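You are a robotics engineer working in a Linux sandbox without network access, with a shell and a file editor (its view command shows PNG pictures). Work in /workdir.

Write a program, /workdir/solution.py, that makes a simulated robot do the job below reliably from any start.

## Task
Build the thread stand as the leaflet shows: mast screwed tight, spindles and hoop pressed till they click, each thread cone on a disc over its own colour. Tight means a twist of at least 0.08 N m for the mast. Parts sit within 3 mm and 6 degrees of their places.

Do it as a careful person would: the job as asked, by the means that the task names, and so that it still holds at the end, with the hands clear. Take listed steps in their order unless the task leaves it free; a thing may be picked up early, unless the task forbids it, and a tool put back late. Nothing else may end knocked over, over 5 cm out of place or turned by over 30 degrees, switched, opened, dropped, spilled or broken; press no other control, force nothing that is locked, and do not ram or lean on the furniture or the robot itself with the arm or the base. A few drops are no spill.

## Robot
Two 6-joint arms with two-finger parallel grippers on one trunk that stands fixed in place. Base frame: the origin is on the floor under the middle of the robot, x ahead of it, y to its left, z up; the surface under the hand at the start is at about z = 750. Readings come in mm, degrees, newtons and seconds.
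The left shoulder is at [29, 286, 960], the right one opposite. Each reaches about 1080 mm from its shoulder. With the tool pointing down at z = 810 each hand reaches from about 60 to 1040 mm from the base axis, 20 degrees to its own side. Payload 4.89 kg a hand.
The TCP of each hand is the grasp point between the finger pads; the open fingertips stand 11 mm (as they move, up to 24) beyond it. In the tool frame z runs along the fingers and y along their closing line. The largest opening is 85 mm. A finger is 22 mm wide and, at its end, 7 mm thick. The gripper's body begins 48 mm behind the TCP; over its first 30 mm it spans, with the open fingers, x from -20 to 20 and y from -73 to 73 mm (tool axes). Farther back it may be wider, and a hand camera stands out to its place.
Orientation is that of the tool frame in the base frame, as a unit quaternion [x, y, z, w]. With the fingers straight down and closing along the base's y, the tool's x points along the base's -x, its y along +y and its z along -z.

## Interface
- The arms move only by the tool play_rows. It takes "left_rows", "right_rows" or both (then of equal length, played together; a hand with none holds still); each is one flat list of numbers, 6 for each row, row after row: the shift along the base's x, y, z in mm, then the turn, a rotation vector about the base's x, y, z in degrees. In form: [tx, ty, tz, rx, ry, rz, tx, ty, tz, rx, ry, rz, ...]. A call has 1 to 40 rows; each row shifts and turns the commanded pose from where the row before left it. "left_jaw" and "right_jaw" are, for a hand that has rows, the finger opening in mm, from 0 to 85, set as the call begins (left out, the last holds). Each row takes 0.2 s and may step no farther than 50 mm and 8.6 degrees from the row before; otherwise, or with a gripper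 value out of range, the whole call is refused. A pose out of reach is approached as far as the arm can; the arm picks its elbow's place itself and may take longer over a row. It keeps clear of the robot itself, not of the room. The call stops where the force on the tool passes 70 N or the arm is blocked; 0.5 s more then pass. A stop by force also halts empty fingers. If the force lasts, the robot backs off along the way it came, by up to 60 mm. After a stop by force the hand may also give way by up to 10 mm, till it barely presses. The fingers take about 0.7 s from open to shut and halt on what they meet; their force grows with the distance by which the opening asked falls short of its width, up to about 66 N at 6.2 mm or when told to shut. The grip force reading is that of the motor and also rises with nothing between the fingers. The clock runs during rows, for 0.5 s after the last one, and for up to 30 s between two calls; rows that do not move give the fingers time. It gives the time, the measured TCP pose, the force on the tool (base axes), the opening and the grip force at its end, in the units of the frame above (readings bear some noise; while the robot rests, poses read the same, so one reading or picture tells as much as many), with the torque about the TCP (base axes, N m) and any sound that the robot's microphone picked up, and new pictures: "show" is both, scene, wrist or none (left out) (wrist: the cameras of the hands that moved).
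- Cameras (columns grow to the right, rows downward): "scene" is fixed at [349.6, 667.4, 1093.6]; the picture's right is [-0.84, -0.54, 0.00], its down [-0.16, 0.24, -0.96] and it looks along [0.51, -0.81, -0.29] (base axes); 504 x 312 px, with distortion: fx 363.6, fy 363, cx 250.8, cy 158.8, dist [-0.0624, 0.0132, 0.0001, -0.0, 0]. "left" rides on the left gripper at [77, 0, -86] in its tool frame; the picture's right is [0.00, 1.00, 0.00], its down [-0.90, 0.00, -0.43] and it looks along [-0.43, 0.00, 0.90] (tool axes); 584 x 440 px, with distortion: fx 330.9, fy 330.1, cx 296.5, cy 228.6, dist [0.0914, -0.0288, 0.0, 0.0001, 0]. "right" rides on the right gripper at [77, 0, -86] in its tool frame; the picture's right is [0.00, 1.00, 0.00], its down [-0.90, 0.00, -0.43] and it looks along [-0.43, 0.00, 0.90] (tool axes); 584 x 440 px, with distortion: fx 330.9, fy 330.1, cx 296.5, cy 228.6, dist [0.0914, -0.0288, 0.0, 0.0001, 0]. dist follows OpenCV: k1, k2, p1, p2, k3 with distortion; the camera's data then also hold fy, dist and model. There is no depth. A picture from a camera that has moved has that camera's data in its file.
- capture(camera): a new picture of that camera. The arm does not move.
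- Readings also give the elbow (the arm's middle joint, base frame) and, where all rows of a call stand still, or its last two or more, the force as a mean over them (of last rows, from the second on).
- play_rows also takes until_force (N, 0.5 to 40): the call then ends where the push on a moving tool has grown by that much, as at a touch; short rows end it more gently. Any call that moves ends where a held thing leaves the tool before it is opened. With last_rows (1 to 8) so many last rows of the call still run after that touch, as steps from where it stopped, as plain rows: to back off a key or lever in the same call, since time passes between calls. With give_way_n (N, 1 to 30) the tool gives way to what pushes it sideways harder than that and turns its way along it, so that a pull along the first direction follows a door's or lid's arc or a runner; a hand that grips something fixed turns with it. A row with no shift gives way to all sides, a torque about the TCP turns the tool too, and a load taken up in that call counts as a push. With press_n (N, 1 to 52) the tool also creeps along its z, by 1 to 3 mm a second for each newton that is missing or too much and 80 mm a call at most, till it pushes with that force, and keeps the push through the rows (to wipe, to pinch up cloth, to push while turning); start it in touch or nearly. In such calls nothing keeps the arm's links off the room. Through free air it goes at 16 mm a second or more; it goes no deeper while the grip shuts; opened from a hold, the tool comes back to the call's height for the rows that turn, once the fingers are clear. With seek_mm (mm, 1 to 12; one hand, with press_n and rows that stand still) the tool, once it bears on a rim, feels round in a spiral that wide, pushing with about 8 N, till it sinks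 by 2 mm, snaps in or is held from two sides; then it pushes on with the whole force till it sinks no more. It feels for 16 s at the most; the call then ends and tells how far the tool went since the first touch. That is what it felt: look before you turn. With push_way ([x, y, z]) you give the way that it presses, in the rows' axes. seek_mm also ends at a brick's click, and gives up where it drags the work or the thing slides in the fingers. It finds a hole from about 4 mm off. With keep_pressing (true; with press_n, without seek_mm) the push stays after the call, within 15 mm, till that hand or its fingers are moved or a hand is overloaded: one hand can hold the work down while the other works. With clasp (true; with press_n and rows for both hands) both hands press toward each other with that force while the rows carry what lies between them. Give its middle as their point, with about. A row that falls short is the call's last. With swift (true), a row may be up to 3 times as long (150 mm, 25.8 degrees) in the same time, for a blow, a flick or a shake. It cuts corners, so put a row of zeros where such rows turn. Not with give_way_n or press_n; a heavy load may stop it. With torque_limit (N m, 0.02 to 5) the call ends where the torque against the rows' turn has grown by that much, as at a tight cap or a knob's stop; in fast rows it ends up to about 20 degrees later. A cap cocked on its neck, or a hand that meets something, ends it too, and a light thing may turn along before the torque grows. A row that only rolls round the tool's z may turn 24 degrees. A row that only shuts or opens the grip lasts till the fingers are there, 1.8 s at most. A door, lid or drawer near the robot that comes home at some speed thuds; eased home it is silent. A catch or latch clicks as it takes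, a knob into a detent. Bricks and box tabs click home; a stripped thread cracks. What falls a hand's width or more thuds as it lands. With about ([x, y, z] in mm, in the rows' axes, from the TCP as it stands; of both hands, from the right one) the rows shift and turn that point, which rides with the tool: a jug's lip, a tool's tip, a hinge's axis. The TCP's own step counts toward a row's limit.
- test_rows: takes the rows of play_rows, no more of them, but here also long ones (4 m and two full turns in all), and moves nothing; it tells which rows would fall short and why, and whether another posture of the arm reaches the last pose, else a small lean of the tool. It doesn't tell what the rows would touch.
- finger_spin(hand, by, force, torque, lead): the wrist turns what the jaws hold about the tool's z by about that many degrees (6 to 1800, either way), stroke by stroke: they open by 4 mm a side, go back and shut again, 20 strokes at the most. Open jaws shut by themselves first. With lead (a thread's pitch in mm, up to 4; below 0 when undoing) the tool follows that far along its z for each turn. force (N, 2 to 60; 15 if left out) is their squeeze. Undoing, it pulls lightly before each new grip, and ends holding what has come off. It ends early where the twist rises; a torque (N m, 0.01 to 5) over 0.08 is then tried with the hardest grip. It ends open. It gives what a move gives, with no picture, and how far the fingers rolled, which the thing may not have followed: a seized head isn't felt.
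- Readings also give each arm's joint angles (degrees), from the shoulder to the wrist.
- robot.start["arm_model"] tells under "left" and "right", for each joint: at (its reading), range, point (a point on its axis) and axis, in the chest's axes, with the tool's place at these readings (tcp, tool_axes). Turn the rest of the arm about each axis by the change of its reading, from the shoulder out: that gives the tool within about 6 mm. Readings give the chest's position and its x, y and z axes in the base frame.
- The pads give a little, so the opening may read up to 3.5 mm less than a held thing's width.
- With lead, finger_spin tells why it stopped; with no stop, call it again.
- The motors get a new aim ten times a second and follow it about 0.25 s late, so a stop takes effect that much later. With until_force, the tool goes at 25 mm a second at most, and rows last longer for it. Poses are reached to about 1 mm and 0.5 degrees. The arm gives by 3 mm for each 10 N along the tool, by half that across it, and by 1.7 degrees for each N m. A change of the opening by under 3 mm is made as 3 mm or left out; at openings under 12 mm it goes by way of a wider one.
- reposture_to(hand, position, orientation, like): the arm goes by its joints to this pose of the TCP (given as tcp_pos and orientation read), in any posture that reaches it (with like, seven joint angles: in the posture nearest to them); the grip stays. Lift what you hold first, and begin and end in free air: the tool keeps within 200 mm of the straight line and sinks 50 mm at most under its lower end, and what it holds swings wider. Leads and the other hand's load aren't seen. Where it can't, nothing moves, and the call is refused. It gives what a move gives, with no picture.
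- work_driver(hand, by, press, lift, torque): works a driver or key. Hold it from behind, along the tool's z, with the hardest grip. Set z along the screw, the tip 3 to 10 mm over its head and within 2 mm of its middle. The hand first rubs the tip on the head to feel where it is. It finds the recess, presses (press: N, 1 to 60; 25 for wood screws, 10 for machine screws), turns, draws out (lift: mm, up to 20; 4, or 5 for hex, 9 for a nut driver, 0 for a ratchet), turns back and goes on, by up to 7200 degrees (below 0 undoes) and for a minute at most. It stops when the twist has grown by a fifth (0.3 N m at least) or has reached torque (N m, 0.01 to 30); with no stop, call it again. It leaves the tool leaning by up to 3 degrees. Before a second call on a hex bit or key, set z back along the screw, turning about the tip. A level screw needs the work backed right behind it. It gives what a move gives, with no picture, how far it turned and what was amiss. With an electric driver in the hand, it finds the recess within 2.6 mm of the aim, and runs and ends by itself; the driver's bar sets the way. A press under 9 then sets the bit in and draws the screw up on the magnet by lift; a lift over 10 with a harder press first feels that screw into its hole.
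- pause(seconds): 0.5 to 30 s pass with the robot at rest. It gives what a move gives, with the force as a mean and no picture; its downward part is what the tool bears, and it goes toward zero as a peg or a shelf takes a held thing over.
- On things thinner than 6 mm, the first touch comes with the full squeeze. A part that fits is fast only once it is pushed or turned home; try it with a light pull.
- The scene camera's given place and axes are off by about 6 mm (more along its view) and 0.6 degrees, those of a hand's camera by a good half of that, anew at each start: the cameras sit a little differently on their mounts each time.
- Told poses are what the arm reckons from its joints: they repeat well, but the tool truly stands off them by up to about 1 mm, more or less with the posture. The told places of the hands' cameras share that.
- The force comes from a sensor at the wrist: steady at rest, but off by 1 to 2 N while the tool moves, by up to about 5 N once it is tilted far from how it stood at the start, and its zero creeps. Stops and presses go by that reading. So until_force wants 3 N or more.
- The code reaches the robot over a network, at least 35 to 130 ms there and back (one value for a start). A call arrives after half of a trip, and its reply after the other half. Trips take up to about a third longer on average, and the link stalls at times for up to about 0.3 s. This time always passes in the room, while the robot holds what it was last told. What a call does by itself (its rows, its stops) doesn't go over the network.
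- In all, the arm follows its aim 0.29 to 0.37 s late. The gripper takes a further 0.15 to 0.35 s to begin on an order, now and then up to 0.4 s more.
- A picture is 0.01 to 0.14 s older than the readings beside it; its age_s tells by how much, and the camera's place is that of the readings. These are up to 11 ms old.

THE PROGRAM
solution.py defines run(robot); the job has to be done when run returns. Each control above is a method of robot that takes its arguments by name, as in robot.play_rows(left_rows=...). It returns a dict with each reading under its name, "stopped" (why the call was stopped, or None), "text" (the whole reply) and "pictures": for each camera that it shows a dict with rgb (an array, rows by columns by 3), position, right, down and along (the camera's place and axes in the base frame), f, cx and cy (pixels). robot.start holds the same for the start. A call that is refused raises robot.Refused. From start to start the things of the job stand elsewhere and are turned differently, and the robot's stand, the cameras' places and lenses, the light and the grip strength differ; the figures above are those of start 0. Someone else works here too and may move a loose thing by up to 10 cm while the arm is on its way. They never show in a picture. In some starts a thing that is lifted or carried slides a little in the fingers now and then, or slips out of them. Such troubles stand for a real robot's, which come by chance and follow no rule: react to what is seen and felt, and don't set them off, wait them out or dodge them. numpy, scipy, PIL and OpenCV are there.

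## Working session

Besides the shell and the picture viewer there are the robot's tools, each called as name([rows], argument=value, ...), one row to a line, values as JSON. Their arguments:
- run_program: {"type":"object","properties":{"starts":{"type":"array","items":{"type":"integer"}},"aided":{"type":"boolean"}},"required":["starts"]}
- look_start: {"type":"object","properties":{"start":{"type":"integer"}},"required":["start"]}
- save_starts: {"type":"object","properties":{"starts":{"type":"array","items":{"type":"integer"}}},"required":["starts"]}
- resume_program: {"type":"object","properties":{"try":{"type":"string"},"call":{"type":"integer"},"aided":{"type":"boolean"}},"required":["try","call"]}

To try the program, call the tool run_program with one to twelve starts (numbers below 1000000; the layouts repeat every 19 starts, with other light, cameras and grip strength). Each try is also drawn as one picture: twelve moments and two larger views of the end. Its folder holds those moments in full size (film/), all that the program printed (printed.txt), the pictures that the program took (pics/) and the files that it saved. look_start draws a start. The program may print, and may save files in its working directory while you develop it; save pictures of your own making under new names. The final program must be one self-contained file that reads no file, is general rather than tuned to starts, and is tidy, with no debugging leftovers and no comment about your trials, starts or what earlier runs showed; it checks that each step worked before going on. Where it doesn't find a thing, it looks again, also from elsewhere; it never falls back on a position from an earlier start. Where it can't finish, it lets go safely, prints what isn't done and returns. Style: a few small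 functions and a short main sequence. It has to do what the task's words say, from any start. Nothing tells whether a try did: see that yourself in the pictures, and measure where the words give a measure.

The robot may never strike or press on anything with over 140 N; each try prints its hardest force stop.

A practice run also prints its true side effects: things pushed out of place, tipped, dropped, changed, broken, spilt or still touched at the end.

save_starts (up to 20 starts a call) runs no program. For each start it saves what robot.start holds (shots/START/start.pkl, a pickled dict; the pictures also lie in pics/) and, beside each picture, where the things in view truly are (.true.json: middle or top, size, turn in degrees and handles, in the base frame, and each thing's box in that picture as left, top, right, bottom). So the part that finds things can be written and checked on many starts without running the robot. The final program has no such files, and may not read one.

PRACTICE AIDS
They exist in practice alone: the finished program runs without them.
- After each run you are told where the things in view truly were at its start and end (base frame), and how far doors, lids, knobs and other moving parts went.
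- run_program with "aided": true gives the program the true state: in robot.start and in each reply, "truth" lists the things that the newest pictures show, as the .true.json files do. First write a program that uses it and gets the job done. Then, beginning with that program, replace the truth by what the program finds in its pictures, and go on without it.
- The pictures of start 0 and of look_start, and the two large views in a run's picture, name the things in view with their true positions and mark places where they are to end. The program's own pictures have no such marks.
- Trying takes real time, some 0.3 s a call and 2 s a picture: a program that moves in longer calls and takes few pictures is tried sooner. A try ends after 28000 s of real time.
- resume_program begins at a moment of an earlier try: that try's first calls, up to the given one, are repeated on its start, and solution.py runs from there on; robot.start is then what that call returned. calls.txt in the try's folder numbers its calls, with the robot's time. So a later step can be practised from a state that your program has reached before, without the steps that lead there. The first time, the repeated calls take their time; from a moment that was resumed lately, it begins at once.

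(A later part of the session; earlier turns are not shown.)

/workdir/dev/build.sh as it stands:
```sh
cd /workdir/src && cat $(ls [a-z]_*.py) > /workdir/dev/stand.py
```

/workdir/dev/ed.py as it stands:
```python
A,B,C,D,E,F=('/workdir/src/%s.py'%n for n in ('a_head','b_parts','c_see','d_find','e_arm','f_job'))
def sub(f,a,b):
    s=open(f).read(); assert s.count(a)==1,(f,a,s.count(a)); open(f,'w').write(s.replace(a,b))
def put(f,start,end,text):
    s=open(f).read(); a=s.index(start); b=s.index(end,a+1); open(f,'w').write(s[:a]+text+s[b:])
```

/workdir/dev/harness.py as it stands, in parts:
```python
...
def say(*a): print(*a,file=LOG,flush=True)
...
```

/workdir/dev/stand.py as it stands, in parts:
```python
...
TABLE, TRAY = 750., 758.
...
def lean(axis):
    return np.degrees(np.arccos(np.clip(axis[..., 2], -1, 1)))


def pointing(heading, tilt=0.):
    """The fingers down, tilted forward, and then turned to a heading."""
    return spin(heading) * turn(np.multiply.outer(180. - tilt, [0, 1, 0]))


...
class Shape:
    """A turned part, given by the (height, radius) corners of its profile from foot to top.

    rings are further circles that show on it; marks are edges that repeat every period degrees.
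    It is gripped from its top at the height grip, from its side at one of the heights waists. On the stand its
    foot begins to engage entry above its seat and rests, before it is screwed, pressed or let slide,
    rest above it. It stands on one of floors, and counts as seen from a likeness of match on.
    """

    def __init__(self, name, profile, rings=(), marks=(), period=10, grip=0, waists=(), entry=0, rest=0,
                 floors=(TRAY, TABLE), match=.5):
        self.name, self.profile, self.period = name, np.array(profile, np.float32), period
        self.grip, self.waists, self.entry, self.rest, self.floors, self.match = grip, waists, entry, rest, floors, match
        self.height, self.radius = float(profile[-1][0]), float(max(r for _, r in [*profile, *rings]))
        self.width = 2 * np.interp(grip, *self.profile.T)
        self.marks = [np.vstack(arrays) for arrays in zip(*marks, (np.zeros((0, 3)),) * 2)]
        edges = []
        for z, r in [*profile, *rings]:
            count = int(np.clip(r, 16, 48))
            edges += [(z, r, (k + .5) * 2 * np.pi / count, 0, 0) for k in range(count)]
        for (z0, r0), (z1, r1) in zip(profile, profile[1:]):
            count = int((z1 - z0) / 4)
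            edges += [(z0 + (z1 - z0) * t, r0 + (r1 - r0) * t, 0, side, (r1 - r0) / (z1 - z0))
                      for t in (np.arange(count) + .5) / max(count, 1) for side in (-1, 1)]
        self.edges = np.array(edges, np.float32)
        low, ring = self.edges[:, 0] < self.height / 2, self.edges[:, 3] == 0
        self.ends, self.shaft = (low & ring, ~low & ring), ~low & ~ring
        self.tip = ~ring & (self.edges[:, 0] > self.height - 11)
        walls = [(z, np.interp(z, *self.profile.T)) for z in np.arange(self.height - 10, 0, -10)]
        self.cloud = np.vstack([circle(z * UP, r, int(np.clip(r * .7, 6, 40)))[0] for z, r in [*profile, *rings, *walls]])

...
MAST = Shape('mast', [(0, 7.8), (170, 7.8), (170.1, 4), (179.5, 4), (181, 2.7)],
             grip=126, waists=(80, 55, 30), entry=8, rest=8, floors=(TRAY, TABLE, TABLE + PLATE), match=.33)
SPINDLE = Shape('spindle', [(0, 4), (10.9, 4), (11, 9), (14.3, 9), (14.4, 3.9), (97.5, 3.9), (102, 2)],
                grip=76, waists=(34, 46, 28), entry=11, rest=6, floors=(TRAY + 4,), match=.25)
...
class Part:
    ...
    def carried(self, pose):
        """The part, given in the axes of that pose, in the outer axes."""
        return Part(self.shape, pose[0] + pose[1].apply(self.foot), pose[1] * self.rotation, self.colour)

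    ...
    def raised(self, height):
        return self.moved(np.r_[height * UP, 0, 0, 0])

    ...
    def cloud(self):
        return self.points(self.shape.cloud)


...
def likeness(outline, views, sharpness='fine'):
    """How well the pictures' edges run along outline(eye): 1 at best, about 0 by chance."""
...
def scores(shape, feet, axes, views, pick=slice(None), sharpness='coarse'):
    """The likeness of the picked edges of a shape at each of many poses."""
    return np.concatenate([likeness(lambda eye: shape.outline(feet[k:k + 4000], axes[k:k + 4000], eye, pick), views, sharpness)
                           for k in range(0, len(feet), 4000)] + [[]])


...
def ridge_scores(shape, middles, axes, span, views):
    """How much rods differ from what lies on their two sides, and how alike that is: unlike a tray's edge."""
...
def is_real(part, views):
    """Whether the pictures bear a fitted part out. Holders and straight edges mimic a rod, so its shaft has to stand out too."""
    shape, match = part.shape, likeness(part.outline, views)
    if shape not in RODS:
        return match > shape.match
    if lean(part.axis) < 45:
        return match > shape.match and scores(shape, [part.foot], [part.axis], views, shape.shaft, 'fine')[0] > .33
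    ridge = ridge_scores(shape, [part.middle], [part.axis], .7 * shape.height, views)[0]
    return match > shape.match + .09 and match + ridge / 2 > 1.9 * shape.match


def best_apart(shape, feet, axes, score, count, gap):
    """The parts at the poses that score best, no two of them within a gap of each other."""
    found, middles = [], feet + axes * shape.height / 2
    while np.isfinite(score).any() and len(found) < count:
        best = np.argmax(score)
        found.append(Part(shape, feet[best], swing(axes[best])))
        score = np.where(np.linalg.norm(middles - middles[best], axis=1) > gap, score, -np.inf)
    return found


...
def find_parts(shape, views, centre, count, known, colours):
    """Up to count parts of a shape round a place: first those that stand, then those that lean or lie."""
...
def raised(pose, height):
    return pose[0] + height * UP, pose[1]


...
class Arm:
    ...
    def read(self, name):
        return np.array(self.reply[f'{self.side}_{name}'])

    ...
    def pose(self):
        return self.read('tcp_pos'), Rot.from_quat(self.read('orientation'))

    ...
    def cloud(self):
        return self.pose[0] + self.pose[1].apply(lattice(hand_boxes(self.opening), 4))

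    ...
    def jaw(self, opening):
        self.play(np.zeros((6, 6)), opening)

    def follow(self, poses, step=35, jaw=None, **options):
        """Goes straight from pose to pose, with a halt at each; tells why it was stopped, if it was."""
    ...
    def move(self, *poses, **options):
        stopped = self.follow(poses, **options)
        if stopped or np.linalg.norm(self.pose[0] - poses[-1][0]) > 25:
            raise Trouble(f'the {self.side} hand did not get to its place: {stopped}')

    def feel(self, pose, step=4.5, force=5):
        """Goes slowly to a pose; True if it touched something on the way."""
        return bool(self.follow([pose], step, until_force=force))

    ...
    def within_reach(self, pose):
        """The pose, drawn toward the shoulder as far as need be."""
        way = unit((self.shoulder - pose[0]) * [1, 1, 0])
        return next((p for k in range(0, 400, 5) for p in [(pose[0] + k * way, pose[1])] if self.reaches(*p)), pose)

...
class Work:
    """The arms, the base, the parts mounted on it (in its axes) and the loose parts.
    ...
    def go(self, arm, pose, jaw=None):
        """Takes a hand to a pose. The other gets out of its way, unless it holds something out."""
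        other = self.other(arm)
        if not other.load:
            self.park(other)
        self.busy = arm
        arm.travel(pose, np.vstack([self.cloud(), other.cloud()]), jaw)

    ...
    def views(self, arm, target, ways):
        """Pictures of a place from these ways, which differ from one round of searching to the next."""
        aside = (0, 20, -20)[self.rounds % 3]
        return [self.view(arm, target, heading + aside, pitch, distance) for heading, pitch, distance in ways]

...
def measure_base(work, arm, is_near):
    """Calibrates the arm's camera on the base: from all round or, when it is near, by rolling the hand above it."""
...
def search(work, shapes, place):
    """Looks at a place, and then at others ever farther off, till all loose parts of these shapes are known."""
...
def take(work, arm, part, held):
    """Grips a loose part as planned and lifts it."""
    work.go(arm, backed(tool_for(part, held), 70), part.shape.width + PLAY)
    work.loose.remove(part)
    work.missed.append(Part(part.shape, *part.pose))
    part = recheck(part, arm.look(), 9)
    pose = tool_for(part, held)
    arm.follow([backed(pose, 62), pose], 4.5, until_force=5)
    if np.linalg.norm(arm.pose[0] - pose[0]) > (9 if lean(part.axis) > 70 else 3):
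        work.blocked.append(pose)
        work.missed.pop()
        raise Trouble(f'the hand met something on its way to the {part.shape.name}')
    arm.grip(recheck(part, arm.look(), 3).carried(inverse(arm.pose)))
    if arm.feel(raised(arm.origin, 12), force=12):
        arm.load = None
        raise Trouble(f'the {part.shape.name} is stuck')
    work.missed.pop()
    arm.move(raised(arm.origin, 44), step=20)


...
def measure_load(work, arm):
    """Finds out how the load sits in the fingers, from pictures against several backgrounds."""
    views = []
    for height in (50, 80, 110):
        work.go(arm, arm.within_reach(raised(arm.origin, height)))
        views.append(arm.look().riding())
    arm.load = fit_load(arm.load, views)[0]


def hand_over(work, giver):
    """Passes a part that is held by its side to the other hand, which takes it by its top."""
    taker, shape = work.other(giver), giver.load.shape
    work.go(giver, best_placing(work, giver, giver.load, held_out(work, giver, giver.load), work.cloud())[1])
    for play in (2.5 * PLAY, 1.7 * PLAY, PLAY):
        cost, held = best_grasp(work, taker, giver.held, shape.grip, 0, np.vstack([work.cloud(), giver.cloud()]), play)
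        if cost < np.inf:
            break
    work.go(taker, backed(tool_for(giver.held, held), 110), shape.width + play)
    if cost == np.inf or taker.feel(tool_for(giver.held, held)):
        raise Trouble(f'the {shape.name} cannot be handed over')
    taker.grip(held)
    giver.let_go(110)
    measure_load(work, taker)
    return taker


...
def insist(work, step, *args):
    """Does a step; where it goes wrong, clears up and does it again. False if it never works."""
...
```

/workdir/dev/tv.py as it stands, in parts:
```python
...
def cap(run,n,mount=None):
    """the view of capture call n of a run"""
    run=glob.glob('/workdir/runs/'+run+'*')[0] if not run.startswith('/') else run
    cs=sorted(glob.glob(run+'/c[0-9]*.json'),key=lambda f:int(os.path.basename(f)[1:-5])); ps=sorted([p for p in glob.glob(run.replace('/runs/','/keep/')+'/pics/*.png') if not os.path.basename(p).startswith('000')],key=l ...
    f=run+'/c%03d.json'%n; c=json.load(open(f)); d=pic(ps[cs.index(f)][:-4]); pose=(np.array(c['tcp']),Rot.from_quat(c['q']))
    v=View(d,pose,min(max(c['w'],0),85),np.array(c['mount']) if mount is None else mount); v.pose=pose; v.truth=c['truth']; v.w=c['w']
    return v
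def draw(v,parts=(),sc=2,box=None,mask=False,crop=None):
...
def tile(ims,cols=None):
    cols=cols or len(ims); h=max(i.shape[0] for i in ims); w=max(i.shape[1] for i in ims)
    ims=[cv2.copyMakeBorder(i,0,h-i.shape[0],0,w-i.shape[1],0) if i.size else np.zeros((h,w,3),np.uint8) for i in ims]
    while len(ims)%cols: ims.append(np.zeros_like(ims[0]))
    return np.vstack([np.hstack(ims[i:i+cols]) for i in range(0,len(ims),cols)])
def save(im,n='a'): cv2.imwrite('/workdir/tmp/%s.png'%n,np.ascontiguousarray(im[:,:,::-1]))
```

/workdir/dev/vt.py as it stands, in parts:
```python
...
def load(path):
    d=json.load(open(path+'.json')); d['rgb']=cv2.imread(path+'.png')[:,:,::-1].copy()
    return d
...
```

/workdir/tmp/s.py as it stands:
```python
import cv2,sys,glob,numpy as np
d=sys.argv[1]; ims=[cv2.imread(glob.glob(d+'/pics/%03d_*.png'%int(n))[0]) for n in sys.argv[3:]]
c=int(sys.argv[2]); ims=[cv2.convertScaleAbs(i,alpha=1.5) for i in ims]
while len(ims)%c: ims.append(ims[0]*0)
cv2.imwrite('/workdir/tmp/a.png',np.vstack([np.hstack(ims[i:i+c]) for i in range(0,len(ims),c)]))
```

View /workdir/tmp/a.png

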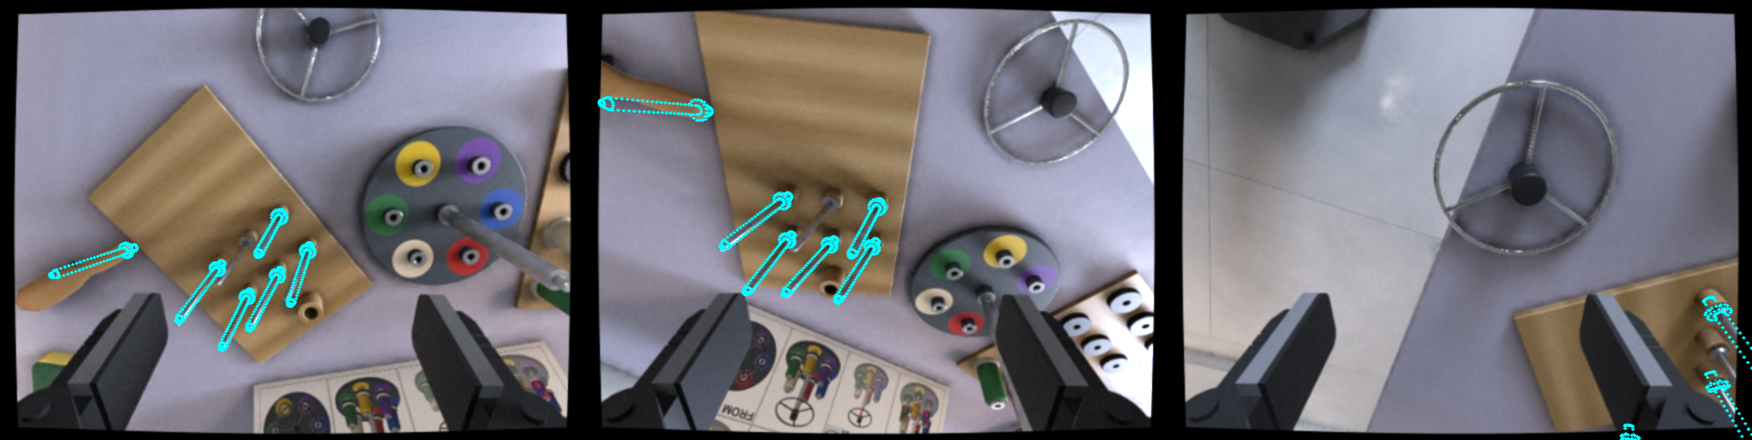

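```bash
cd /workdir; cat > tmp/x.py <<'E'
import sys; sys.path.insert(0,'/workdir/dev')
from tv import *
ims=[]
for ns,c in (((136,138,140),(715,-151,750)),):
    vs=[cap('026_start140',n) for n in ns]; t=time.time()
    ps=find_parts(SPINDLE,vs,np.array(c,float),8,[],None); print(time.time()-t)
    for p in ps: print(p.middle,'%.0f m%.2f ridge %.2f shaft %.2f'%(lean(p.axis),likeness(p.outline,vs),ridge_scores(SPINDLE,[p.middle],[p.axis],70,vs)[0],scores(SPINDLE,[p.foot],[p.axis],vs,SPINDLE.shaft,'fine')[0]),[round(float(scores(SPINDLE,[p.foot],[p.axis],vs,k,'fine')[0]),2) for k in SPINDLE.ends],[round(float(likeness(p.outline,[v])),2) for v in vs])
    ims+=[draw(v,ps,sc=1) for v in vs]
save(tile(ims,3))
E
dev/py tmp/x.py; cat dev/t3.py
```

```text
9.939520120620728
[ 780.74 -146.52  814.46] 19 m0.39 ridge 0.48 shaft 0.71 [0.41, -0.03] [0.33, 0.44, 0.39]
[ 844.26 -218.8   811.77] 13 m0.35 ridge 0.30 shaft 0.75 [0.26, -0.09] [0.3, 0.4, 0.36]
[ 736.45 -177.61  813.02] 14 m0.35 ridge 0.38 shaft 0.67 [0.42, 0.01] [0.31, 0.34, 0.39]
[ 816.54 -185.33  813.69] 20 m0.34 ridge 0.32 shaft 0.77 [0.26, -0.13] [0.29, 0.39, 0.34]
[ 807.58 -258.03  813.05] 21 m0.30 ridge 0.39 shaft 0.77 [0.25, -0.3] [0.17, 0.35, 0.37]
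[ 769.18 -217.81  814.1 ] 16 m0.29 ridge 0.28 shaft 0.50 [0.32, -0.08] [0.27, 0.33, 0.27]
[ 765.49 -362.46  813.52] 14 m0.26 ridge -0.24 shaft 0.37 [0.33, 0.11] [0.28, 0.29, 0.23]
from tv import *
import re
def surveys(pat):
    for f in sorted(glob.glob('/workdir/runs/%s/log.txt'%pat)):
        run=f.split('/')[-2]; N=[]; done=set()
        for l in open(f):
            m=re.search(r'#(\d+) picture',l)
            if m: N.append(int(m.group(1)))
            m=re.match(r'calibrate base\[(.*?)\] l0 h(-?\d+)',l)
            if m: base=Part(BASE,np.array(m.group(1).split(),float),spin(float(m.group(2)))); cal=N[-4:]
            m=re.match(r'find_parts (disc|mast)',l)
            if m and m.group(1) not in done: done.add(m.group(1)); yield run,m.group(1),N[-3:],base,cal
def err(p,V):
    T=[t for v in V for t in v.truth if p.shape.name in t['name'].split()[-1]]
    if not T: return np.zeros(3),0
    t=min(T,key=lambda t:np.linalg.norm(t['centre']-p.middle)); return p.middle-t['centre'],t['tilt']
if __name__=='__main__':
  for run,kind,N,base,cal in list(surveys(os.environ.get('RUNS','01[034]*')))[int(sys.argv[1])::2]:
    V=[cap(run,n) for n in N]; col=patch_colours(base,[cap(run,n,V[0].picture is None or None) for n in cal]); known=[]; t=time.time(); out=''
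    for sh,n in ((DISC,6),(CONE,6)) if kind=='disc' else ((MAST,1),(SPINDLE,6),(HOOP,1)):
        if sh.name not in sys.argv[2:]: continue
        F=find_parts(sh,[v.without([p for p in known if p.shape.height>50 and sh in RODS]) for v in V],base.foot+[-60,235 if kind=='disc' else -225,0],n,known,col); known+=F
        out+=' %s %d m%.2f'%(sh.name,len(F),min([likeness(p.outline,V) for p in F]+[1]))+(' r%.2f'%min([ridge_scores(sh,[p.middle],[p.axis],.7*sh.height,V)[0] for p in F]+[1]) if sh in RODS else '')
        for p in F:
            e,tl=err(p,V)
            if (np.linalg.norm(e)>2.5 and not 45<np.linalg.norm(e)<65) or lean(p.axis)>1 or tl>2: out+=' [e%s l%.0f true%d m%.2f]'%(e.round(1),lean(p.axis),tl,likeness(p.outline,V))
    if out: print(run[4:],int(run[9:])%19,out,'%.0fs'%(time.time()-t))
```

```bash
cd /workdir; cat > tmp/e.py <<'E'
import sys; sys.path.insert(0,'/workdir/dev')
from ed import *
put(D,"""    if lean(part.axis) < 45:
        return match > shape.match and scores""","def best_apart","""    ridge = ridge_scores(shape, [part.middle], [part.axis], .7 * shape.height, views)[0]
    if lean(part.axis) > 45:
        return match > shape.match + .09 and match + ridge / 2 > 1.9 * shape.match
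    shaft = scores(shape, [part.foot], [part.axis], views, shape.shaft, 'fine')[0]
    return match > shape.match and shaft > .33 and (lean(part.axis) < 2 or ridge > .15)


""")
sub(F,"""    if arm.feel(raised(arm.origin, 12), force=12):
""","""    out = part.axis if lean(part.axis) < 30 else UP
    if arm.feel((arm.origin[0] + 14 * out, arm.origin[1]), force=12):
""")
sub(F,"""    arm.move(raised(arm.origin, 44), step=20)
""","""    arm.move(raised(arm.pose, 30), step=20)
    if part.shape.lift > 50:
        arm.move(arm.within_reach(raised(arm.origin, part.shape.lift)))
""")
sub(F,"""    for height in (50, 80, 110):
        work.go(arm, arm.within_reach(raised(arm.origin, height)))""","""    for height in (0, 30, 60):
        work.go(arm, arm.within_reach(raised(arm.origin, arm.load.shape.lift + height)))""")
E
dev/py tmp/e.py; grep -n "origin" src/*.py
```

```text
src/e_arm.py:22:    """One arm with its hand and camera. load is the part that it holds, in the tool frame, and origin where it took that."""
src/e_arm.py:28:        self.mount, self.colours, self.load, self.origin, self.clicked = np.zeros(6), None, None, None, False
src/e_arm.py:174:        self.load, self.origin = held.moved(np.r_[0, -held.middle[1], 0, 0, 0, 0]), self.pose
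src/f_job.py:260:    if arm.feel((arm.origin[0] + 14 * out, arm.origin[1]), force=12):
src/f_job.py:266:        arm.move(arm.within_reach(raised(arm.origin, part.shape.lift)))
src/f_job.py:277:        work.go(arm, arm.within_reach(raised(arm.origin, arm.load.shape.lift + height)))
src/f_job.py:522:            work.go(arm, raised(arm.origin, 50))
src/f_job.py:523:            arm.feel(raised(arm.origin, -2))
```

```bash
cd /workdir; cat > tmp/e.py <<'E'
import sys; sys.path.insert(0,'/workdir/dev')
from ed import *
put(B,"    It is gripped from its top","        self.height, self.radius","""    It is gripped from its top at the height grip, from its side at one of the heights waists, and lift takes it
    clear of its holder even if it slides. On the stand its foot begins to engage entry above its seat and rests,
    before it is screwed, pressed or let slide, rest above it. It stands on one of floors, and counts as seen
    from a likeness of match on.
    \"\"\"

    def __init__(self, name, profile, rings=(), marks=(), period=10, grip=0, waists=(), lift=44, entry=0, rest=0,
                 floors=(TRAY, TABLE), match=.5):
        self.name, self.profile, self.period = name, np.array(profile, np.float32), period
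        self.grip, self.waists, self.lift, self.entry, self.rest = grip, waists, lift, entry, rest
        self.floors, self.match = floors, match
""")
sub(B,"waists=(80, 55, 30), entry=8","waists=(80, 55, 30), lift=100, entry=8")
sub(F,"""    arm.move(raised(arm.pose, 30), step=20)
    if part.shape.lift > 50:
        arm.move(arm.within_reach(raised(arm.origin, part.shape.lift)))
""","""    arm.move(raised(arm.pose, 30), arm.within_reach(raised(arm.pose, part.shape.lift - 14)), step=20)
""")
sub(F,"""    measure_load(work, taker)
    return taker""","""    measure_load(work, taker)
    taker.origin = taker.within_reach((np.r_[giver.origin[0][:2], TABLE + 140 + shape.grip], pointing(0)))
    return taker""")
sub(F,"""    \"\"\"Sets down what a hand holds where it was taken, and draws the hands back.\"\"\"""","""    \"\"\"Lowers what a hand holds, where it was taken, till it touches; then draws the hands back.\"\"\"""")
sub(F,"""            work.go(arm, raised(arm.origin, 50))
            arm.feel(raised(arm.origin, -2))""","""            work.go(arm, arm.within_reach(raised(arm.origin, arm.load.shape.lift)))
            arm.follow([raised(arm.origin, 40), raised(arm.origin, -160)], 4.5, until_force=5)""")
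E
dev/py tmp/e.py; sh dev/build.sh; grep -n "INJECT" runs/026*/log.txt | head; sed -n 1,200p dev/mock.py | head -80
```

```text
runs/026_start134/log.txt:229:INJECT ring spindle
runs/026_start134/log.txt:265:INJECT ring spindle
runs/026_start136/log.txt:215:INJECT ring spindle
runs/026_start136/log.txt:301:INJECT ring spindle
runs/026_start138/log.txt:236:INJECT ring spindle
runs/026_start138/log.txt:287:INJECT ring spindle
runs/026_start146/log.txt:155:INJECT ring spindle
runs/026_start146/log.txt:328:INJECT ring spindle
runs/026_start149/log.txt:191:INJECT ring spindle
runs/026_start149/log.txt:225:INJECT ring spindle
"""dev only: a kinematic stand-in for the robot, to catch plain errors offline. usage: mock.py layout [drop-at-nth-carry] [seed]"""
import sys,os,json,pickle,glob; sys.path.insert(0,'/workdir/dev')
lay=int(sys.argv[1]); DROP=int(sys.argv[2]) if len(sys.argv)>2 else -1; SEED=int(sys.argv[3]) if len(sys.argv)>3 else 0
os.makedirs('/workdir/tmp/m%d_%d_%d'%(lay,DROP,SEED),exist_ok=True); os.chdir('/workdir/tmp/m%d_%d_%d'%(lay,DROP,SEED))
import numpy as np, cv2, harness; cv2.setNumThreads(1)
from stand import *
rng=np.random.default_rng(SEED)
NAMES=['green','cream','red','blue','purple','yellow']; COL=[(45,110,55),(200,190,165),(165,40,40),(35,80,165),(100,45,135),(190,160,35)]
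class Mock:
    class Refused(Exception): pass
    def __init__(s):
        st=pickle.load(open('/workdir/shots/%d/start.pkl'%lay,'rb')); T={}
        for f in glob.glob('/workdir/shots/%d/pics/*.true.json'%lay):
            d=json.load(open(f)); d=d if isinstance(d,list) else [v for v in d.values() if isinstance(v,list)][0]
            for t in d: T[t['name'],tuple(t['centre'])]=t
        s.parts=[]
        for t in T.values():
            c=np.array(t['centre'])
            if 'base' in t['name']: s.base=Part(BASE,[*c[:2],750],spin(t['yaw']))
            elif 'spindle' in t['name']: s.parts+=[Part(SPINDLE,[c[0]+d,c[1],762]) for d in (0,55)]
            else:
                sh=DISC if 'disc' in t['name'] else CONE; ax=UP
                if t['tilt']: ax=turn(t['tilt']*level((185. if t['tilt']>80 else 170. if sh is CONE or c[1]>250 else 0.)+(180 if t['tilt']>80 else 0))).apply(UP)
                s.parts.append(Part(sh,c-ax*sh.height/2,swing(ax),None if sh is DISC else NAMES.index(t['name'].split()[0])))
        m=np.mean([p.foot for p in s.parts if p.shape is SPINDLE],0); l=np.median([p.foot for p in s.parts if p.shape in(DISC,CONE)],0)
        s.parts+=[Part(MAST,[m[0]+92.5,m[1],758]),Part(HOOP,[m[0]-150+rng.uniform(-20,20),m[1]+rng.uniform(-80,85),758],spin(rng.uniform(0,120)))]
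        s.trays=[(m[0]-200,m[0]+125,m[1]-95,m[1]+95),(l[0]-150,l[0]+150,l[1]-100,l[1]+100)]
        s.p={h:np.array(st[h+'_tcp_pos'],float) for h in('left','right')}; s.R={h:Rot.from_quat(st[h+'_orientation']) for h in s.p}; s.w={h:85. for h in s.p}; s.ask=dict(s.w)
        s.held={h:None for h in s.p}; s.t=0; s.on=[]; s.carries=0; s.st=st; s.minroom=99
        s.start={**st,**s.reply()}; s.arm={h:Arm(s,h) for h in s.p}
    def all(s): return s.parts+[p.carried(s.base.pose) for p in s.on]+[p.carried((s.p[h],s.R[h])) for h,p in s.held.items() if p and p.shape is not BASE]
    def reply(s,stopped=None,text=''):
        r={'clock':s.t,'stopped':stopped,'text':text+('stopped: '+stopped if stopped else '')}
        for h in s.p: r.update({h+'_tcp_pos':s.p[h].round(1).tolist(),h+'_orientation':s.R[h].as_quat().tolist(),h+'_ft_force':[0,0,0],h+'_moment':[0,0,0],h+'_grip_width':s.w[h],h+'_finger_force':50. if s.held[h] else 0})
        return r
    def seat(s,p):
        l=p.carried(inverse(s.base.pose)); z={MAST:36,HOOP:199.5,SPINDLE:22,DISC:31,CONE:41}.get(p.shape)
        for c in ([np.zeros(3)] if p.shape in(MAST,HOOP) else SOCKETS):
            if np.hypot(*(l.foot-c)[:2])<2.5 and lean(l.axis)<8: return Part(p.shape,c+z*UP,spin(heading_of(l.rotation*pointing(0))),p.colour)
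    def floor(s,p):
        return 764.5 if np.hypot(*(p.middle-s.base.foot)[:2])<100 else 758 if any(a<p.middle[0]<b and c<p.middle[1]<d for a,b,c,d in s.trays) else 750
    def jaw(s,h,w):
        pose=s.p[h],s.R[h]; s.ask[h]=w
        if s.held[h] and w>s.w[h]:
            p=s.held[h].carried(pose); s.held[h]=None
            if any(s.held.values()): pass
            elif p.shape is BASE: s.base=Part(BASE,[*p.foot[:2],750],spin(heading_of(p.rotation*pointing(0))))
            elif s.seat(p): s.on.append(s.seat(p))
            else: s.parts.append(p.moved(np.r_[0,0,s.floor(p)-p.cloud()[:,2].min(),0,0,0]) if p.shape is not SPINDLE or lean(p.axis)>20 else p); harness.say('MOCK set down',harness.P(p))
        elif not s.held[h] and w<s.w[h]:
            for p in s.parts+[s.base]+[q.carried((s.p[k],s.R[k])) for k,q in s.held.items() if q]:
                l=p.carried(inverse(pose)); q=l.points(np.outer(np.arange(15 if p is s.base else 0,p.shape.height+.1),UP))
                ok=(np.abs(q[:,0])<11)&(np.abs(q[:,1])<s.w[h]/2)&(q[:,2]<fingertip(p.shape.width))&(q[:,2]>-12)
                if ok.sum()>2 and w<p.shape.width<s.w[h]:
                    s.held[h]=l.moved(np.r_[0,-q[ok,1].mean(),0,0,0,0]); s.w[h]=float(p.shape.width)
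                    if p is not s.base: s.parts=[x for x in s.parts if x is not p]; s.carries+=1; s.dropat=rng.uniform(1,6)+s.t if s.carries==DROP else 1e9
                    return
        if not s.held[h]: s.w[h]=max(w,16.) if any(p.shape is MAST for p in s.on) and np.linalg.norm(s.p[h]-s.base.foot-190*UP)<10 and w>0 else w
    def play_rows(s,seek_mm=None,until_force=None,press_n=None,about=None,push_way=None,torque_limit=None,**kw):
        h='left' if 'left_rows' in kw else 'right'; rows=np.reshape(kw[h+'_rows'],(-1,6))
        if len(rows)>40 or np.linalg.norm(rows[:,:3],axis=1).max()>50 or np.linalg.norm(rows[:,3:],axis=1).max()>8.6: raise s.Refused('rows')
        if h+'_jaw' in kw: s.jaw(h,kw[h+'_jaw'])
        s.t+=.5
        if press_n: return s.reply(text='heard: snap' if press_n>20 else '')
        if until_force and s.w[h]==0 and not s.held[h]: return s.reply('touch')
        a=None if about is None else s.R[h].inv().apply(about)
        for r in rows:
            s.t+=.2; R=turn(r[3:])*s.R[h]; p=s.p[h]+r[:3]
            if a is not None: p=p+s.R[h].apply(a)-R.apply(a)
            st=np.linalg.norm(s.arm[h].wrist(p,R)[0]-s.arm[h].shoulder)
            if st>815: return s.reply('out of reach')
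            c=s.held[h] and s.held[h].carried((p,R))
            if c and c.shape is not BASE and until_force:
                low=(s.seat(c).foot[2]+750-c.foot[2]) if s.seat(c) else s.floor(c)-c.cloud()[:,2].min()
                if r[2]<0 and low>0: s.p[h]=p+low*UP; return s.reply('touch')
                if r[2]>0 and c.shape is MAST and s.seat(c): return s.reply('touch')
            s.p[h],s.R[h]=p,R
            if c and c.shape is BASE: s.base=c
            if c and c.shape is not BASE and s.t>s.dropat and not s.seat(c):
                s.held[h]=None; s.w[h]=s.ask[h]; ax=UP if c.shape in(DISC,HOOP) else level(rng.uniform(0,360))
```

```bash
cd /workdir; cat runs/024_start1020/printed.txt | head -20; wc -l runs/024_start1020/calls.txt; ls runs/024_start1020 | head; cat runs/025_start1020/printed.txt | head; sed -n 1,3p runs/024_start1020/calls.txt | cut -c1-200; tail -5 runs/024_start1020/calls.txt | cut -c1-200
```

```text
Trouble: the spindle is not on its seat.
Trouble: there is no spindle to be had.
Trouble: there is no spindle to be had.
Trouble: there is no spindle to be had.
Trouble: there is no spindle to be had.
Trouble: there is no spindle to be had.
Trouble: there is no spindle to be had.
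Trouble: there is no spindle to be had.
Trouble: there is no spindle to be had.
Not mounted: spindle, disc, disc, disc, disc, disc, disc, cone, cone, cone, cone, cone, cone, hoop.
413 runs/024_start1020/calls.txt
calls.txt
film
film.png
pics
printed.txt
solution.py
t553 Trouble: the spindle is not on its seat.
^^^^
  File "/workdir/dev/harness.py", line 27, in play_rows
    return play(**kw)
  File "/workdir/dev/harness.py", line 36, in call
    if r['clock']>CONF.get('limit',3000): raise RuntimeError('cut off')
                                          ^^^^^^^^^^^^^^^^^^^^^^^^^^^^^
RuntimeError: cut off

1 3.4 s play_rows
2 7.1 s play_rows
3 7.1 s capture
409 1141.0 s play_rows
410 1141.0 s capture
411 1151.2 s play_rows
412 1153.2 s play_rows
413 1157.3 s play_rows
```

```bash
cd /workdir; cat >> dev/harness.py <<'E'

def resumed(robot):
    """goes on from a half built stand"""
    st=pickle.load(open('/workdir/shots/0/start.pkl','rb')); robot.start={'arm_model':st['arm_model'],**robot.start}
    work=S.Work(robot); right,left=work.arms
    for a in work.arms:
        if a.pose[0][2]<1040: a.jaw(a.opening+16); a.move(S.raised(a.pose,1040-a.pose[0][2]))
    S.measure_base(work,right,False); S.measure_base(work,left,False)
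    seats=S.seats(work); views=work.views(right,work.base.foot+40*S.UP,S.WIDE)
    m=[S.likeness(s.carried(work.base.pose).outline,views) for s in seats]; say('SEATS',np.round(m,2).tolist())
    work.mounted=[s for s,x in zip(seats,m) if x>(.27 if s.shape in S.RODS else .5)]
    S.search(work,[S.DISC,S.CONE],work.base.foot+[-60,235,0]); S.search(work,[S.HOOP],work.base.foot+[-60,-225,0]); work.layout=work.cloud()[:,:2]
    S.search(work,[S.MAST,S.SPINDLE],work.base.foot)
    for s in seats:
        if s not in work.mounted and not S.insist(work,S.mount,s): break
    S.insist(work,S.withdraw)
E
echo '{"main":"resumed","shapes":["mast","spindle"],"limit":2300}' > dev/conf.json; cat solution.py
```

```text
import sys; sys.path.insert(0,'/workdir/dev')
from harness import run
```

resume_program(try="024_start1020", call=413, aided=true)

```text
start 1020: the program ran to its end; ended at 2303 s after 378 calls; force stops 0; side effects: none; picture: runs/027_start1020/film.png
truly, at the start (base frame, mm): thread stand base middle [835.0, -102.0, 768.0], turned -91.0 degrees; cone disc middle [644.0, 207.0, 763.0], turned -173.0 degrees; purple thread cone middle [877.0, 150.0, 792.0], turned -90.0 degrees; cone disc middle [650.0, 150.0, 763.0], turned -90.0 degrees; yellow thread cone middle [782.0, 275.0, 789.0], turned -109.0 degrees; cone disc middle [650.0, 82.0, 763.0], turned -90.0 degrees; green thread cone middle [877.0, 82.0, 792.0], turned -90.0 degrees; cone disc middle [722.0, 218.0, 763.0], turned -90.0 degrees; cream thread cone middle [805.0, 82.0, 792.0], turned -90.0 degrees; cone disc middle [722.0, 150.0, 763.0], turned -90.0 degrees; red thread cone middle [877.0, 218.0, 792.0], turned -90.0 degrees; cone disc middle [722.0, 82.0, 763.0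], turned -90.0 degrees; blue thread cone middle [805.0, 150.0, 792.0], turned -90.0 degrees; spindle middle [765.0, -250.0, 813.0], turned -90.0 degrees; spindle middle [765.0, -300.0, 813.0], turned -90.0 degrees; spindle middle [765.0, -350.0, 813.0], turned -90.0 degrees
truly, at the end (base frame, mm): thread stand base middle [675.0, -95.0, 768.0], turned -93.0 degrees; cone disc middle [644.0, 207.0, 763.0], turned -173.0 degrees; purple thread cone middle [877.0, 150.0, 792.0], turned -90.0 degrees; cone disc middle [650.0, 150.0, 763.0], turned -90.0 degrees; yellow thread cone middle [782.0, 275.0, 789.0], turned -109.0 degrees; cone disc middle [650.0, 82.0, 763.0], turned -90.0 degrees; green thread cone middle [877.0, 82.0, 792.0], turned -90.0 degrees; cone disc middle [722.0, 218.0, 763.0], turned -90.0 degrees; cream thread cone middle [805.0, 82.0, 792.0], turned -90.0 degrees; cone disc middle [722.0, 150.0, 763.0], turned -90.0 degrees; red thread cone middle [877.0, 218.0, 792.0], turned -90.0 degrees; cone disc middle [722.0, 82.0, 763.0], turned -90.0 degrees; blue thread cone middle [805.0, 150.0, 792.0], turned -90.0 degrees; spindle middle [679.0, -31.0, 817.0], turned -54.0 degrees; spindle middle [729.0, -130.0, 817.0], turned -113.0 degrees; spindle middle [732.0, -66.0, 817.0], turned 166.0 degrees
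^^^^
  File "/workdir/dev/harness.py", line 27, in play_rows
    return play(**kw)
  File "/workdir/dev/harness.py", line 36, in call
    if r['clock']>CONF.get('limit',3000): raise RuntimeError('cut off')
                                          ^^^^^^^^^^^^^^^^^^^^^^^^^^^^^
RuntimeError: cut off
```

```bash
cd /workdir; dev/keep 027; grep -v '^  #' runs/027_start1020/log.txt | cut -c1-230 | sed -n '/SEATS/,$p' | grep -v "^     \(disc\|cone\)" | head -24
```

```text
1.5G	/workdir/keep
SEATS [0.25, 0.22, 0.21, 0.3, 0.21, 0.13, 0.22]
find_parts disc 6/6
find_parts cone 3/6
find_parts cone 0/3
      (5.7s)
find_parts cone 3/3
find_parts hoop 1/1
     hoop[ 649.8 -298.4  758.0] l0 h-15 m0.78 (3.9s)
find_parts mast 1/1
     mast[675.5 -93.0 764.5] l0 h0 m0.34[0.33, 0.05, 0.24] (2.2s)
find_parts spindle 0/5
      (9.7s)
lying_rods spindle[638.8 -88.5 780.7] l100 h0 err[  5.7 -37.1 -45.1] | spindle[689.9  51.0 753.9] l90 h0 err[ 61.9  82.0 -63.1] | spindle[ 725.0 -297.8  748.5] l70 h0 err[ -30.1 -127.6  -51.1] | spindle[ 701.6 -241.8  753.1] l80 h
settle_rod spindle[635.9 -92.9 775.6] l94 h-0 err[  3.0 -40.4 -45.2] m0.46[0.26, 0.11, 0.59] axis[0.9, 0.42, -0.07] (7.3s)
settle_rod spindle[826.3  48.3 759.6] l92 h0 err[ 43.3 114.5 -58.7] m0.17[-0.13, -0.58, 0.15] axis[-1.0, 0.0, -0.03] (5.6s)
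settle_rod spindle[ 671.2 -210.1  786.3] l108 h0 err[ -34.3 -122.4  -46.7] m0.23[0.22, -0.16, 0.14] axis[0.46, -0.83, -0.31] (5.9s)
settle_rod spindle[ 586.6 -233.3  758.9] l89 h0 err[ -91.5 -106.6  -57.5] m0.26[0.46, -0.3, 0.16] axis[1.0, -0.07, 0.01] (5.9s)
find_parts spindle 0/4
      (8.9s)
lying_rods spindle[622.5 -93.2 780.7] l100 h0 err[ -9.6 -44.2 -45.1] | spindle[546.0  81.2 756.5] l85 h0 err[-135.7  162.9  -56.1] | spindle[661.9  51.0 753.9] l90 h0 err[ 33.9  82.0 -63.1] | spindle[ 714.3 -252.5  751.0] l80 h0 e
settle_rod spindle[545.6  74.5 761.4] l90 h-0 err[-132.9   54.5  -55.7] m0.18[-0.26, -0.15, -0.06] axis[0.01, -1.0, -0.0] (6.7s)
settle_rod spindle[824.4  48.8 760.0] l92 h0 err[ 41.4 114.8 -58.9] m0.17[-0.13, -0.53, 0.12] axis[-1.0, 0.0, -0.04] (6.0s)
settle_rod spindle[ 601.2 -224.3  776.9] l103 h-0 err[ -79.6 -105.8  -52.0] m0.22[0.12, -0.06, 0.22] axis[0.95, -0.23, -0.23] (5.9s)
settle_rod spindle[620.1  39.2 760.0] l90 h0 err[-59.4 121.2 -57.2] m0.28[0.11, -0.09, 0.03] axis[-0.01, 1.0, -0.0] (5.7s)
```

```bash
cd /workdir; python3 - <<'E'
s=open('dev/harness.py').read()
s=s.replace("if x>(.27 if s.shape in S.RODS else .5)]","if x>min(m)]")
open('dev/harness.py','w').write(s)
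E
echo '{"main":"resumed","shapes":["mast","spindle"],"limit":1900}' > dev/conf.json
```

```text
(no output)
```

resume_program(try="024_start1020", call=413, aided=true)

```text
start 1020: the program ran to its end; ended at 1914 s after 199 calls; force stops 0; side effects: none; picture: runs/028_start1020/film.png
truly, at the start (base frame, mm): thread stand base middle [835.0, -102.0, 768.0], turned -91.0 degrees; cone disc middle [644.0, 207.0, 763.0], turned -173.0 degrees; purple thread cone middle [877.0, 150.0, 792.0], turned -90.0 degrees; cone disc middle [650.0, 150.0, 763.0], turned -90.0 degrees; yellow thread cone middle [782.0, 275.0, 789.0], turned -109.0 degrees; cone disc middle [650.0, 82.0, 763.0], turned -90.0 degrees; green thread cone middle [877.0, 82.0, 792.0], turned -90.0 degrees; cone disc middle [722.0, 218.0, 763.0], turned -90.0 degrees; cream thread cone middle [805.0, 82.0, 792.0], turned -90.0 degrees; cone disc middle [722.0, 150.0, 763.0], turned -90.0 degrees; red thread cone middle [877.0, 218.0, 792.0], turned -90.0 degrees; cone disc middle [722.0, 82.0, 763.0], turned -90.0 degrees; blue thread cone middle [805.0, 150.0, 792.0], turned -90.0 degrees; spindle middle [765.0, -250.0, 813.0], turned -90.0 degrees; spindle middle [765.0, -300.0, 813.0], turned -90.0 degrees; spindle middle [765.0, -350.0, 813.0], turned -90.0 degrees
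truly, at the end (base frame, mm): thread stand base middle [675.0, -95.0, 768.0], turned -93.0 degrees; cone disc middle [644.0, 207.0, 763.0], turned -173.0 degrees; purple thread cone middle [877.0, 150.0, 792.0], turned -90.0 degrees; cone disc middle [650.0, 150.0, 763.0], turned -90.0 degrees; yellow thread cone middle [782.0, 275.0, 789.0], turned -109.0 degrees; cone disc middle [650.0, 82.0, 763.0], turned -90.0 degrees; green thread cone middle [877.0, 82.0, 792.0], turned -90.0 degrees; cone disc middle [722.0, 218.0, 763.0], turned -90.0 degrees; cream thread cone middle [805.0, 82.0, 792.0], turned -90.0 degrees; cone disc middle [722.0, 150.0, 763.0], turned -90.0 degrees; red thread cone middle [877.0, 218.0, 792.0], turned -90.0 degrees; cone disc middle [722.0, 82.0, 763.0], turned -90.0 degrees; blue thread cone middle [805.0, 150.0, 792.0], turned -90.0 degrees; spindle middle [679.0, -31.0, 817.0], turned -54.0 degrees; spindle middle [729.0, -130.0, 817.0], turned -113.0 degrees; spindle middle [732.0, -66.0, 817.0], turned 166.0 degrees
t1343 Trouble: there is no spindle to be had.
t1418 Trouble: there is no spindle to be had.
t1491 Trouble: there is no spindle to be had.
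t1612 Trouble: the spindle had to be dragged out.
t1662 Trouble: there is no spindle to be had.
t1736 Trouble: there is no spindle to be had.
t1809 Trouble: there is no spindle to be had.
t1884 Trouble: there is no spindle to be had.
^^^^
  File "/workdir/dev/harness.py", line 27, in play_rows
    return play(**kw)
  File "/workdir/dev/harness.py", line 36, in call
    if r['clock']>CONF.get('limit',3000): raise RuntimeError('cut off')
                                          ^^^^^^^^^^^^^^^^^^^^^^^^^^^^^
RuntimeError: cut off
```

```bash
cd /workdir; dev/keep 028; grep -v '^  #' runs/028_start1020/log.txt | cut -c1-170 | sed -n '/SEATS/,$p' | grep -v "^     \|^find_parts\|^lying\|check_base" | head -34; dev/v 028_start1020 "dragged" 0 7 0 200
```

```text
1.5G	/workdir/keep
SEATS [0.25, 0.2, 0.21, 0.28, 0.22, 0.13, 0.21]
settle_rod spindle[636.0 -93.0 774.8] l94 h-0 err[  3.0 -40.3 -45.6] m0.48[0.27, 0.09, 0.56] axis[0.9, 0.42, -0.07] (7.4s)
plan spindle[636.0 -93.0 774.8] l94 h-0 err[  3.0 -40.3 -45.6] -> None 
plan spindle[676.7 -73.8 774.8] l94 h-0 err[ -9.3  13.8 -45.6] -> None 
plan spindle[ 595.2 -112.1  774.8] l94 h-0 err[-37.7 -59.5 -45.6] -> None 
plan spindle[699.3 -63.2 774.8] l94 h-0 err[ 13.4  24.4 -45.6] -> None 
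plan spindle[ 572.6 -122.7  774.8] l94 h-0 err[-60.3 -70.1 -45.6] -> None 
plan spindle[ 545.4 -135.5  774.8] l94 h-0 err[-87.5 -82.8 -45.6] -> right held [32.8  0.0 10.9] t105 side 
plan spindle[726.5 -50.4 774.8] l94 h-0 err[ 40.5  37.2 -45.6] -> right held [44.4 -0.0 33.8] t75 side 
drag_out none (20.2s)
PRINT Trouble: there is no spindle to be had.
settle_rod spindle[635.8 -93.0 775.1] l94 h0 err[  2.9 -40.5 -45.4] m0.50[0.28, 0.06, 0.61] axis[0.9, 0.42, -0.07] (7.3s)
plan spindle[635.8 -93.0 775.1] l94 h0 err[  2.9 -40.5 -45.4] -> None 
plan spindle[ 595.0 -112.0  775.1] l94 h0 err[-37.9 -59.5 -45.4] -> None 
plan spindle[ 572.4 -122.6  775.1] l94 h0 err[-60.5 -70.1 -45.4] -> None 
plan spindle[ 545.2 -135.3  775.1] l94 h0 err[-87.7 -82.8 -45.4] -> right held [32.8 -0.0 10.7] t105 side 
plan spindle[676.6 -74.0 775.1] l94 h0 err[ -9.3  13.5 -45.4] -> None 
plan spindle[699.2 -63.4 775.1] l94 h0 err[ 13.3  24.1 -45.4] -> None 
plan spindle[726.4 -50.7 775.1] l94 h0 err[ 40.5  36.8 -45.4] -> right held [44.4  0.0 33.7] t75 side 
drag_out none (20.0s)
PRINT Trouble: there is no spindle to be had.
settle_rod spindle[636.0 -92.8 775.0] l94 h-0 err[  3.1 -40.3 -45.5] m0.52[0.3, 0.06, 0.61] axis[0.9, 0.42, -0.07] (7.0s)
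plan spindle[636.0 -92.8 775.0] l94 h-0 err[  3.1 -40.3 -45.5] -> None 
plan spindle[ 595.2 -111.8  775.0] l94 h-0 err[-37.7 -59.4 -45.5] -> None 
plan spindle[ 572.5 -122.4  775.0] l94 h-0 err[-60.4 -69.9 -45.5] -> None 
plan spindle[ 545.3 -135.1  775.0] l94 h-0 err[-87.6 -82.6 -45.5] -> right held [32.8  0.0 10.9] t105 side 
plan spindle[676.7 -73.8 775.0] l94 h-0 err[ -9.1  13.7 -45.5] -> None 
plan spindle[699.4 -63.3 775.0] l94 h-0 err[ 13.5  24.2 -45.5] -> None 
plan spindle[726.6 -50.6 775.0] l94 h-0 err[ 40.7  36.9 -45.5] -> right held [44.4  0.0 33.8] t75 side 
drag_out none (20.2s)
PRINT Trouble: there is no spindle to be had.
settle_rod spindle[635.8 -92.9 775.3] l94 h-0 err[  2.9 -40.4 -45.4] m0.50[0.29, 0.07, 0.6] axis[0.9, 0.42, -0.07] (7.2s)
plan spindle[635.8 -92.9 775.3] l94 h-0 err[  2.9 -40.4 -45.4] -> None 
plan spindle[ 595.0 -111.9  775.3] l94 h-0 err[-37.9 -59.4 -45.4] -> None 
plan spindle[676.6 -73.9 775.3] l94 h-0 err[-9.3 13.6 -45.4] -> None 
plan spindle[699.3 -63.3 775.3] l94 h-0 err[13.4 24.1 -45.4] -> None 
plan spindle[726.5 -50.7 775.3] l94 h-0 err[40.6 36.8 -45.4] -> right held [34.0 0.0 18.1] t90 side 
 #123 t1600 r rows=32 jaw=0.0 [598.0 -84.6 853.8] h-90 l36 F [1.0 -0.5 0.7] w 0.0 25.8 
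 #124 t1604 r uf=5 rows=19 [636.5 -84.8 803.9] h-90 l36 F [1.4 -0.5 0.6] w 0.0 25.3 ["row 16: touch; the commanded pose now lies on the row's line, as far along as the tool got"]
 #125 t1611 r press_n=5 rows=34 [546.0 -127.1 775.3] h-90 l36 F [1.7 -0.8 0.0] w 0.0 25.9 
 #126 t1612 r rows=3 [533.8 -126.8 791.6] h-90 l36 F [1.2 -0.6 -0.3] w 0.0 25.7 
PRINT Trouble: the spindle had to be dragged out.
```

```bash
cd /workdir; dev/v 028_start1020 "dragged" 0 0 36 150 | grep -v "play\|rows="; ls runs/028_start1020/c*.json | sed 's/.*c//;s/.json//' | tr '\n' ' '; ls keep/028_start1020/pics/*.png | wc -l; ls runs/028_start1020/c*.json | wc -l
```

```text
PRINT Trouble: the spindle had to be dragged out.
#130 check_base True base[676.1 -92.7 750.0] l0 h27 err[1.1 2.3 0.0] m0.75 
#136 find_parts spindle 0/1
 (8.0s)
lying_rods spindle[623.6 -88.5 776.3] l95 h0 err[-9.0 -36.9 -45.1] | spindle[708.4 -247.6 749.8] l75 h0 err[-68.2 -104.8 -54.0] | spindle[494.3 38.3 7
#144 settle_rod spindle[633.7 -88.1 775.3] l94 h0 err[0.8 -35.7 -45.3] m0.51[0.3, 0.22, 0.58] axis[0.9, 0.42, -0.07] (7.2s)
plan spindle[633.7 -88.1 775.3] l94 h0 err[0.8 -35.7 -45.3] -> None 
plan spindle[674.5 -69.2 775.3] l94 h0 err[-11.4 18.3 -45.3] -> None 
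plan spindle[592.9 -107.1 775.3] l94 h0 err[-40.0 -54.7 -45.3] -> None 
plan spindle[697.1 -58.6 775.3] l94 h0 err[11.3 28.8 -45.3] -> None 
plan spindle[570.2 -117.7 775.3] l94 h0 err[-62.7 -65.2 -45.3] -> None 
plan spindle[724.3 -46.0 775.3] l94 h0 err[38.5 41.5 -45.3] -> right held [34.0 0.0 18.2] t90 side 
plan spindle[543.0 -130.3 775.3] l94 h0 err[-89.9 -77.9 -45.3] -> right held [28.0 -0.0 21.0] t90 side 
drag_out none (20.5s)
PRINT Trouble: there is no spindle to be had.
#148 
002 004 006 008 010 013 015 017 019 021 024 026 028 031 033 035 037 039 041 043 045 047 050 052 054 056 058 060 062 064 066 068 072 074 076 078 080 082 084 086 090 092 094 096 098 100 102 104 108 110 112 114 116 118 120 122 130 132 134 136 138 140 142 144 148 150 152 154 156 158 160 162 166 168 170 172 174 176 178 180 184 186 188 190 192 194 196 198 88
88
```

```bash
cd /workdir; cat > tmp/x.py <<'E'
import sys; sys.path.insert(0,'/workdir/dev')
from tv import *
save(tile([draw(cap('028_start1020',n),sc=2,crop=(150,70,450,330)) for n in (116,120,122,138,142,144)],3))
E
dev/py tmp/x.py
```

```text
(no output)
```

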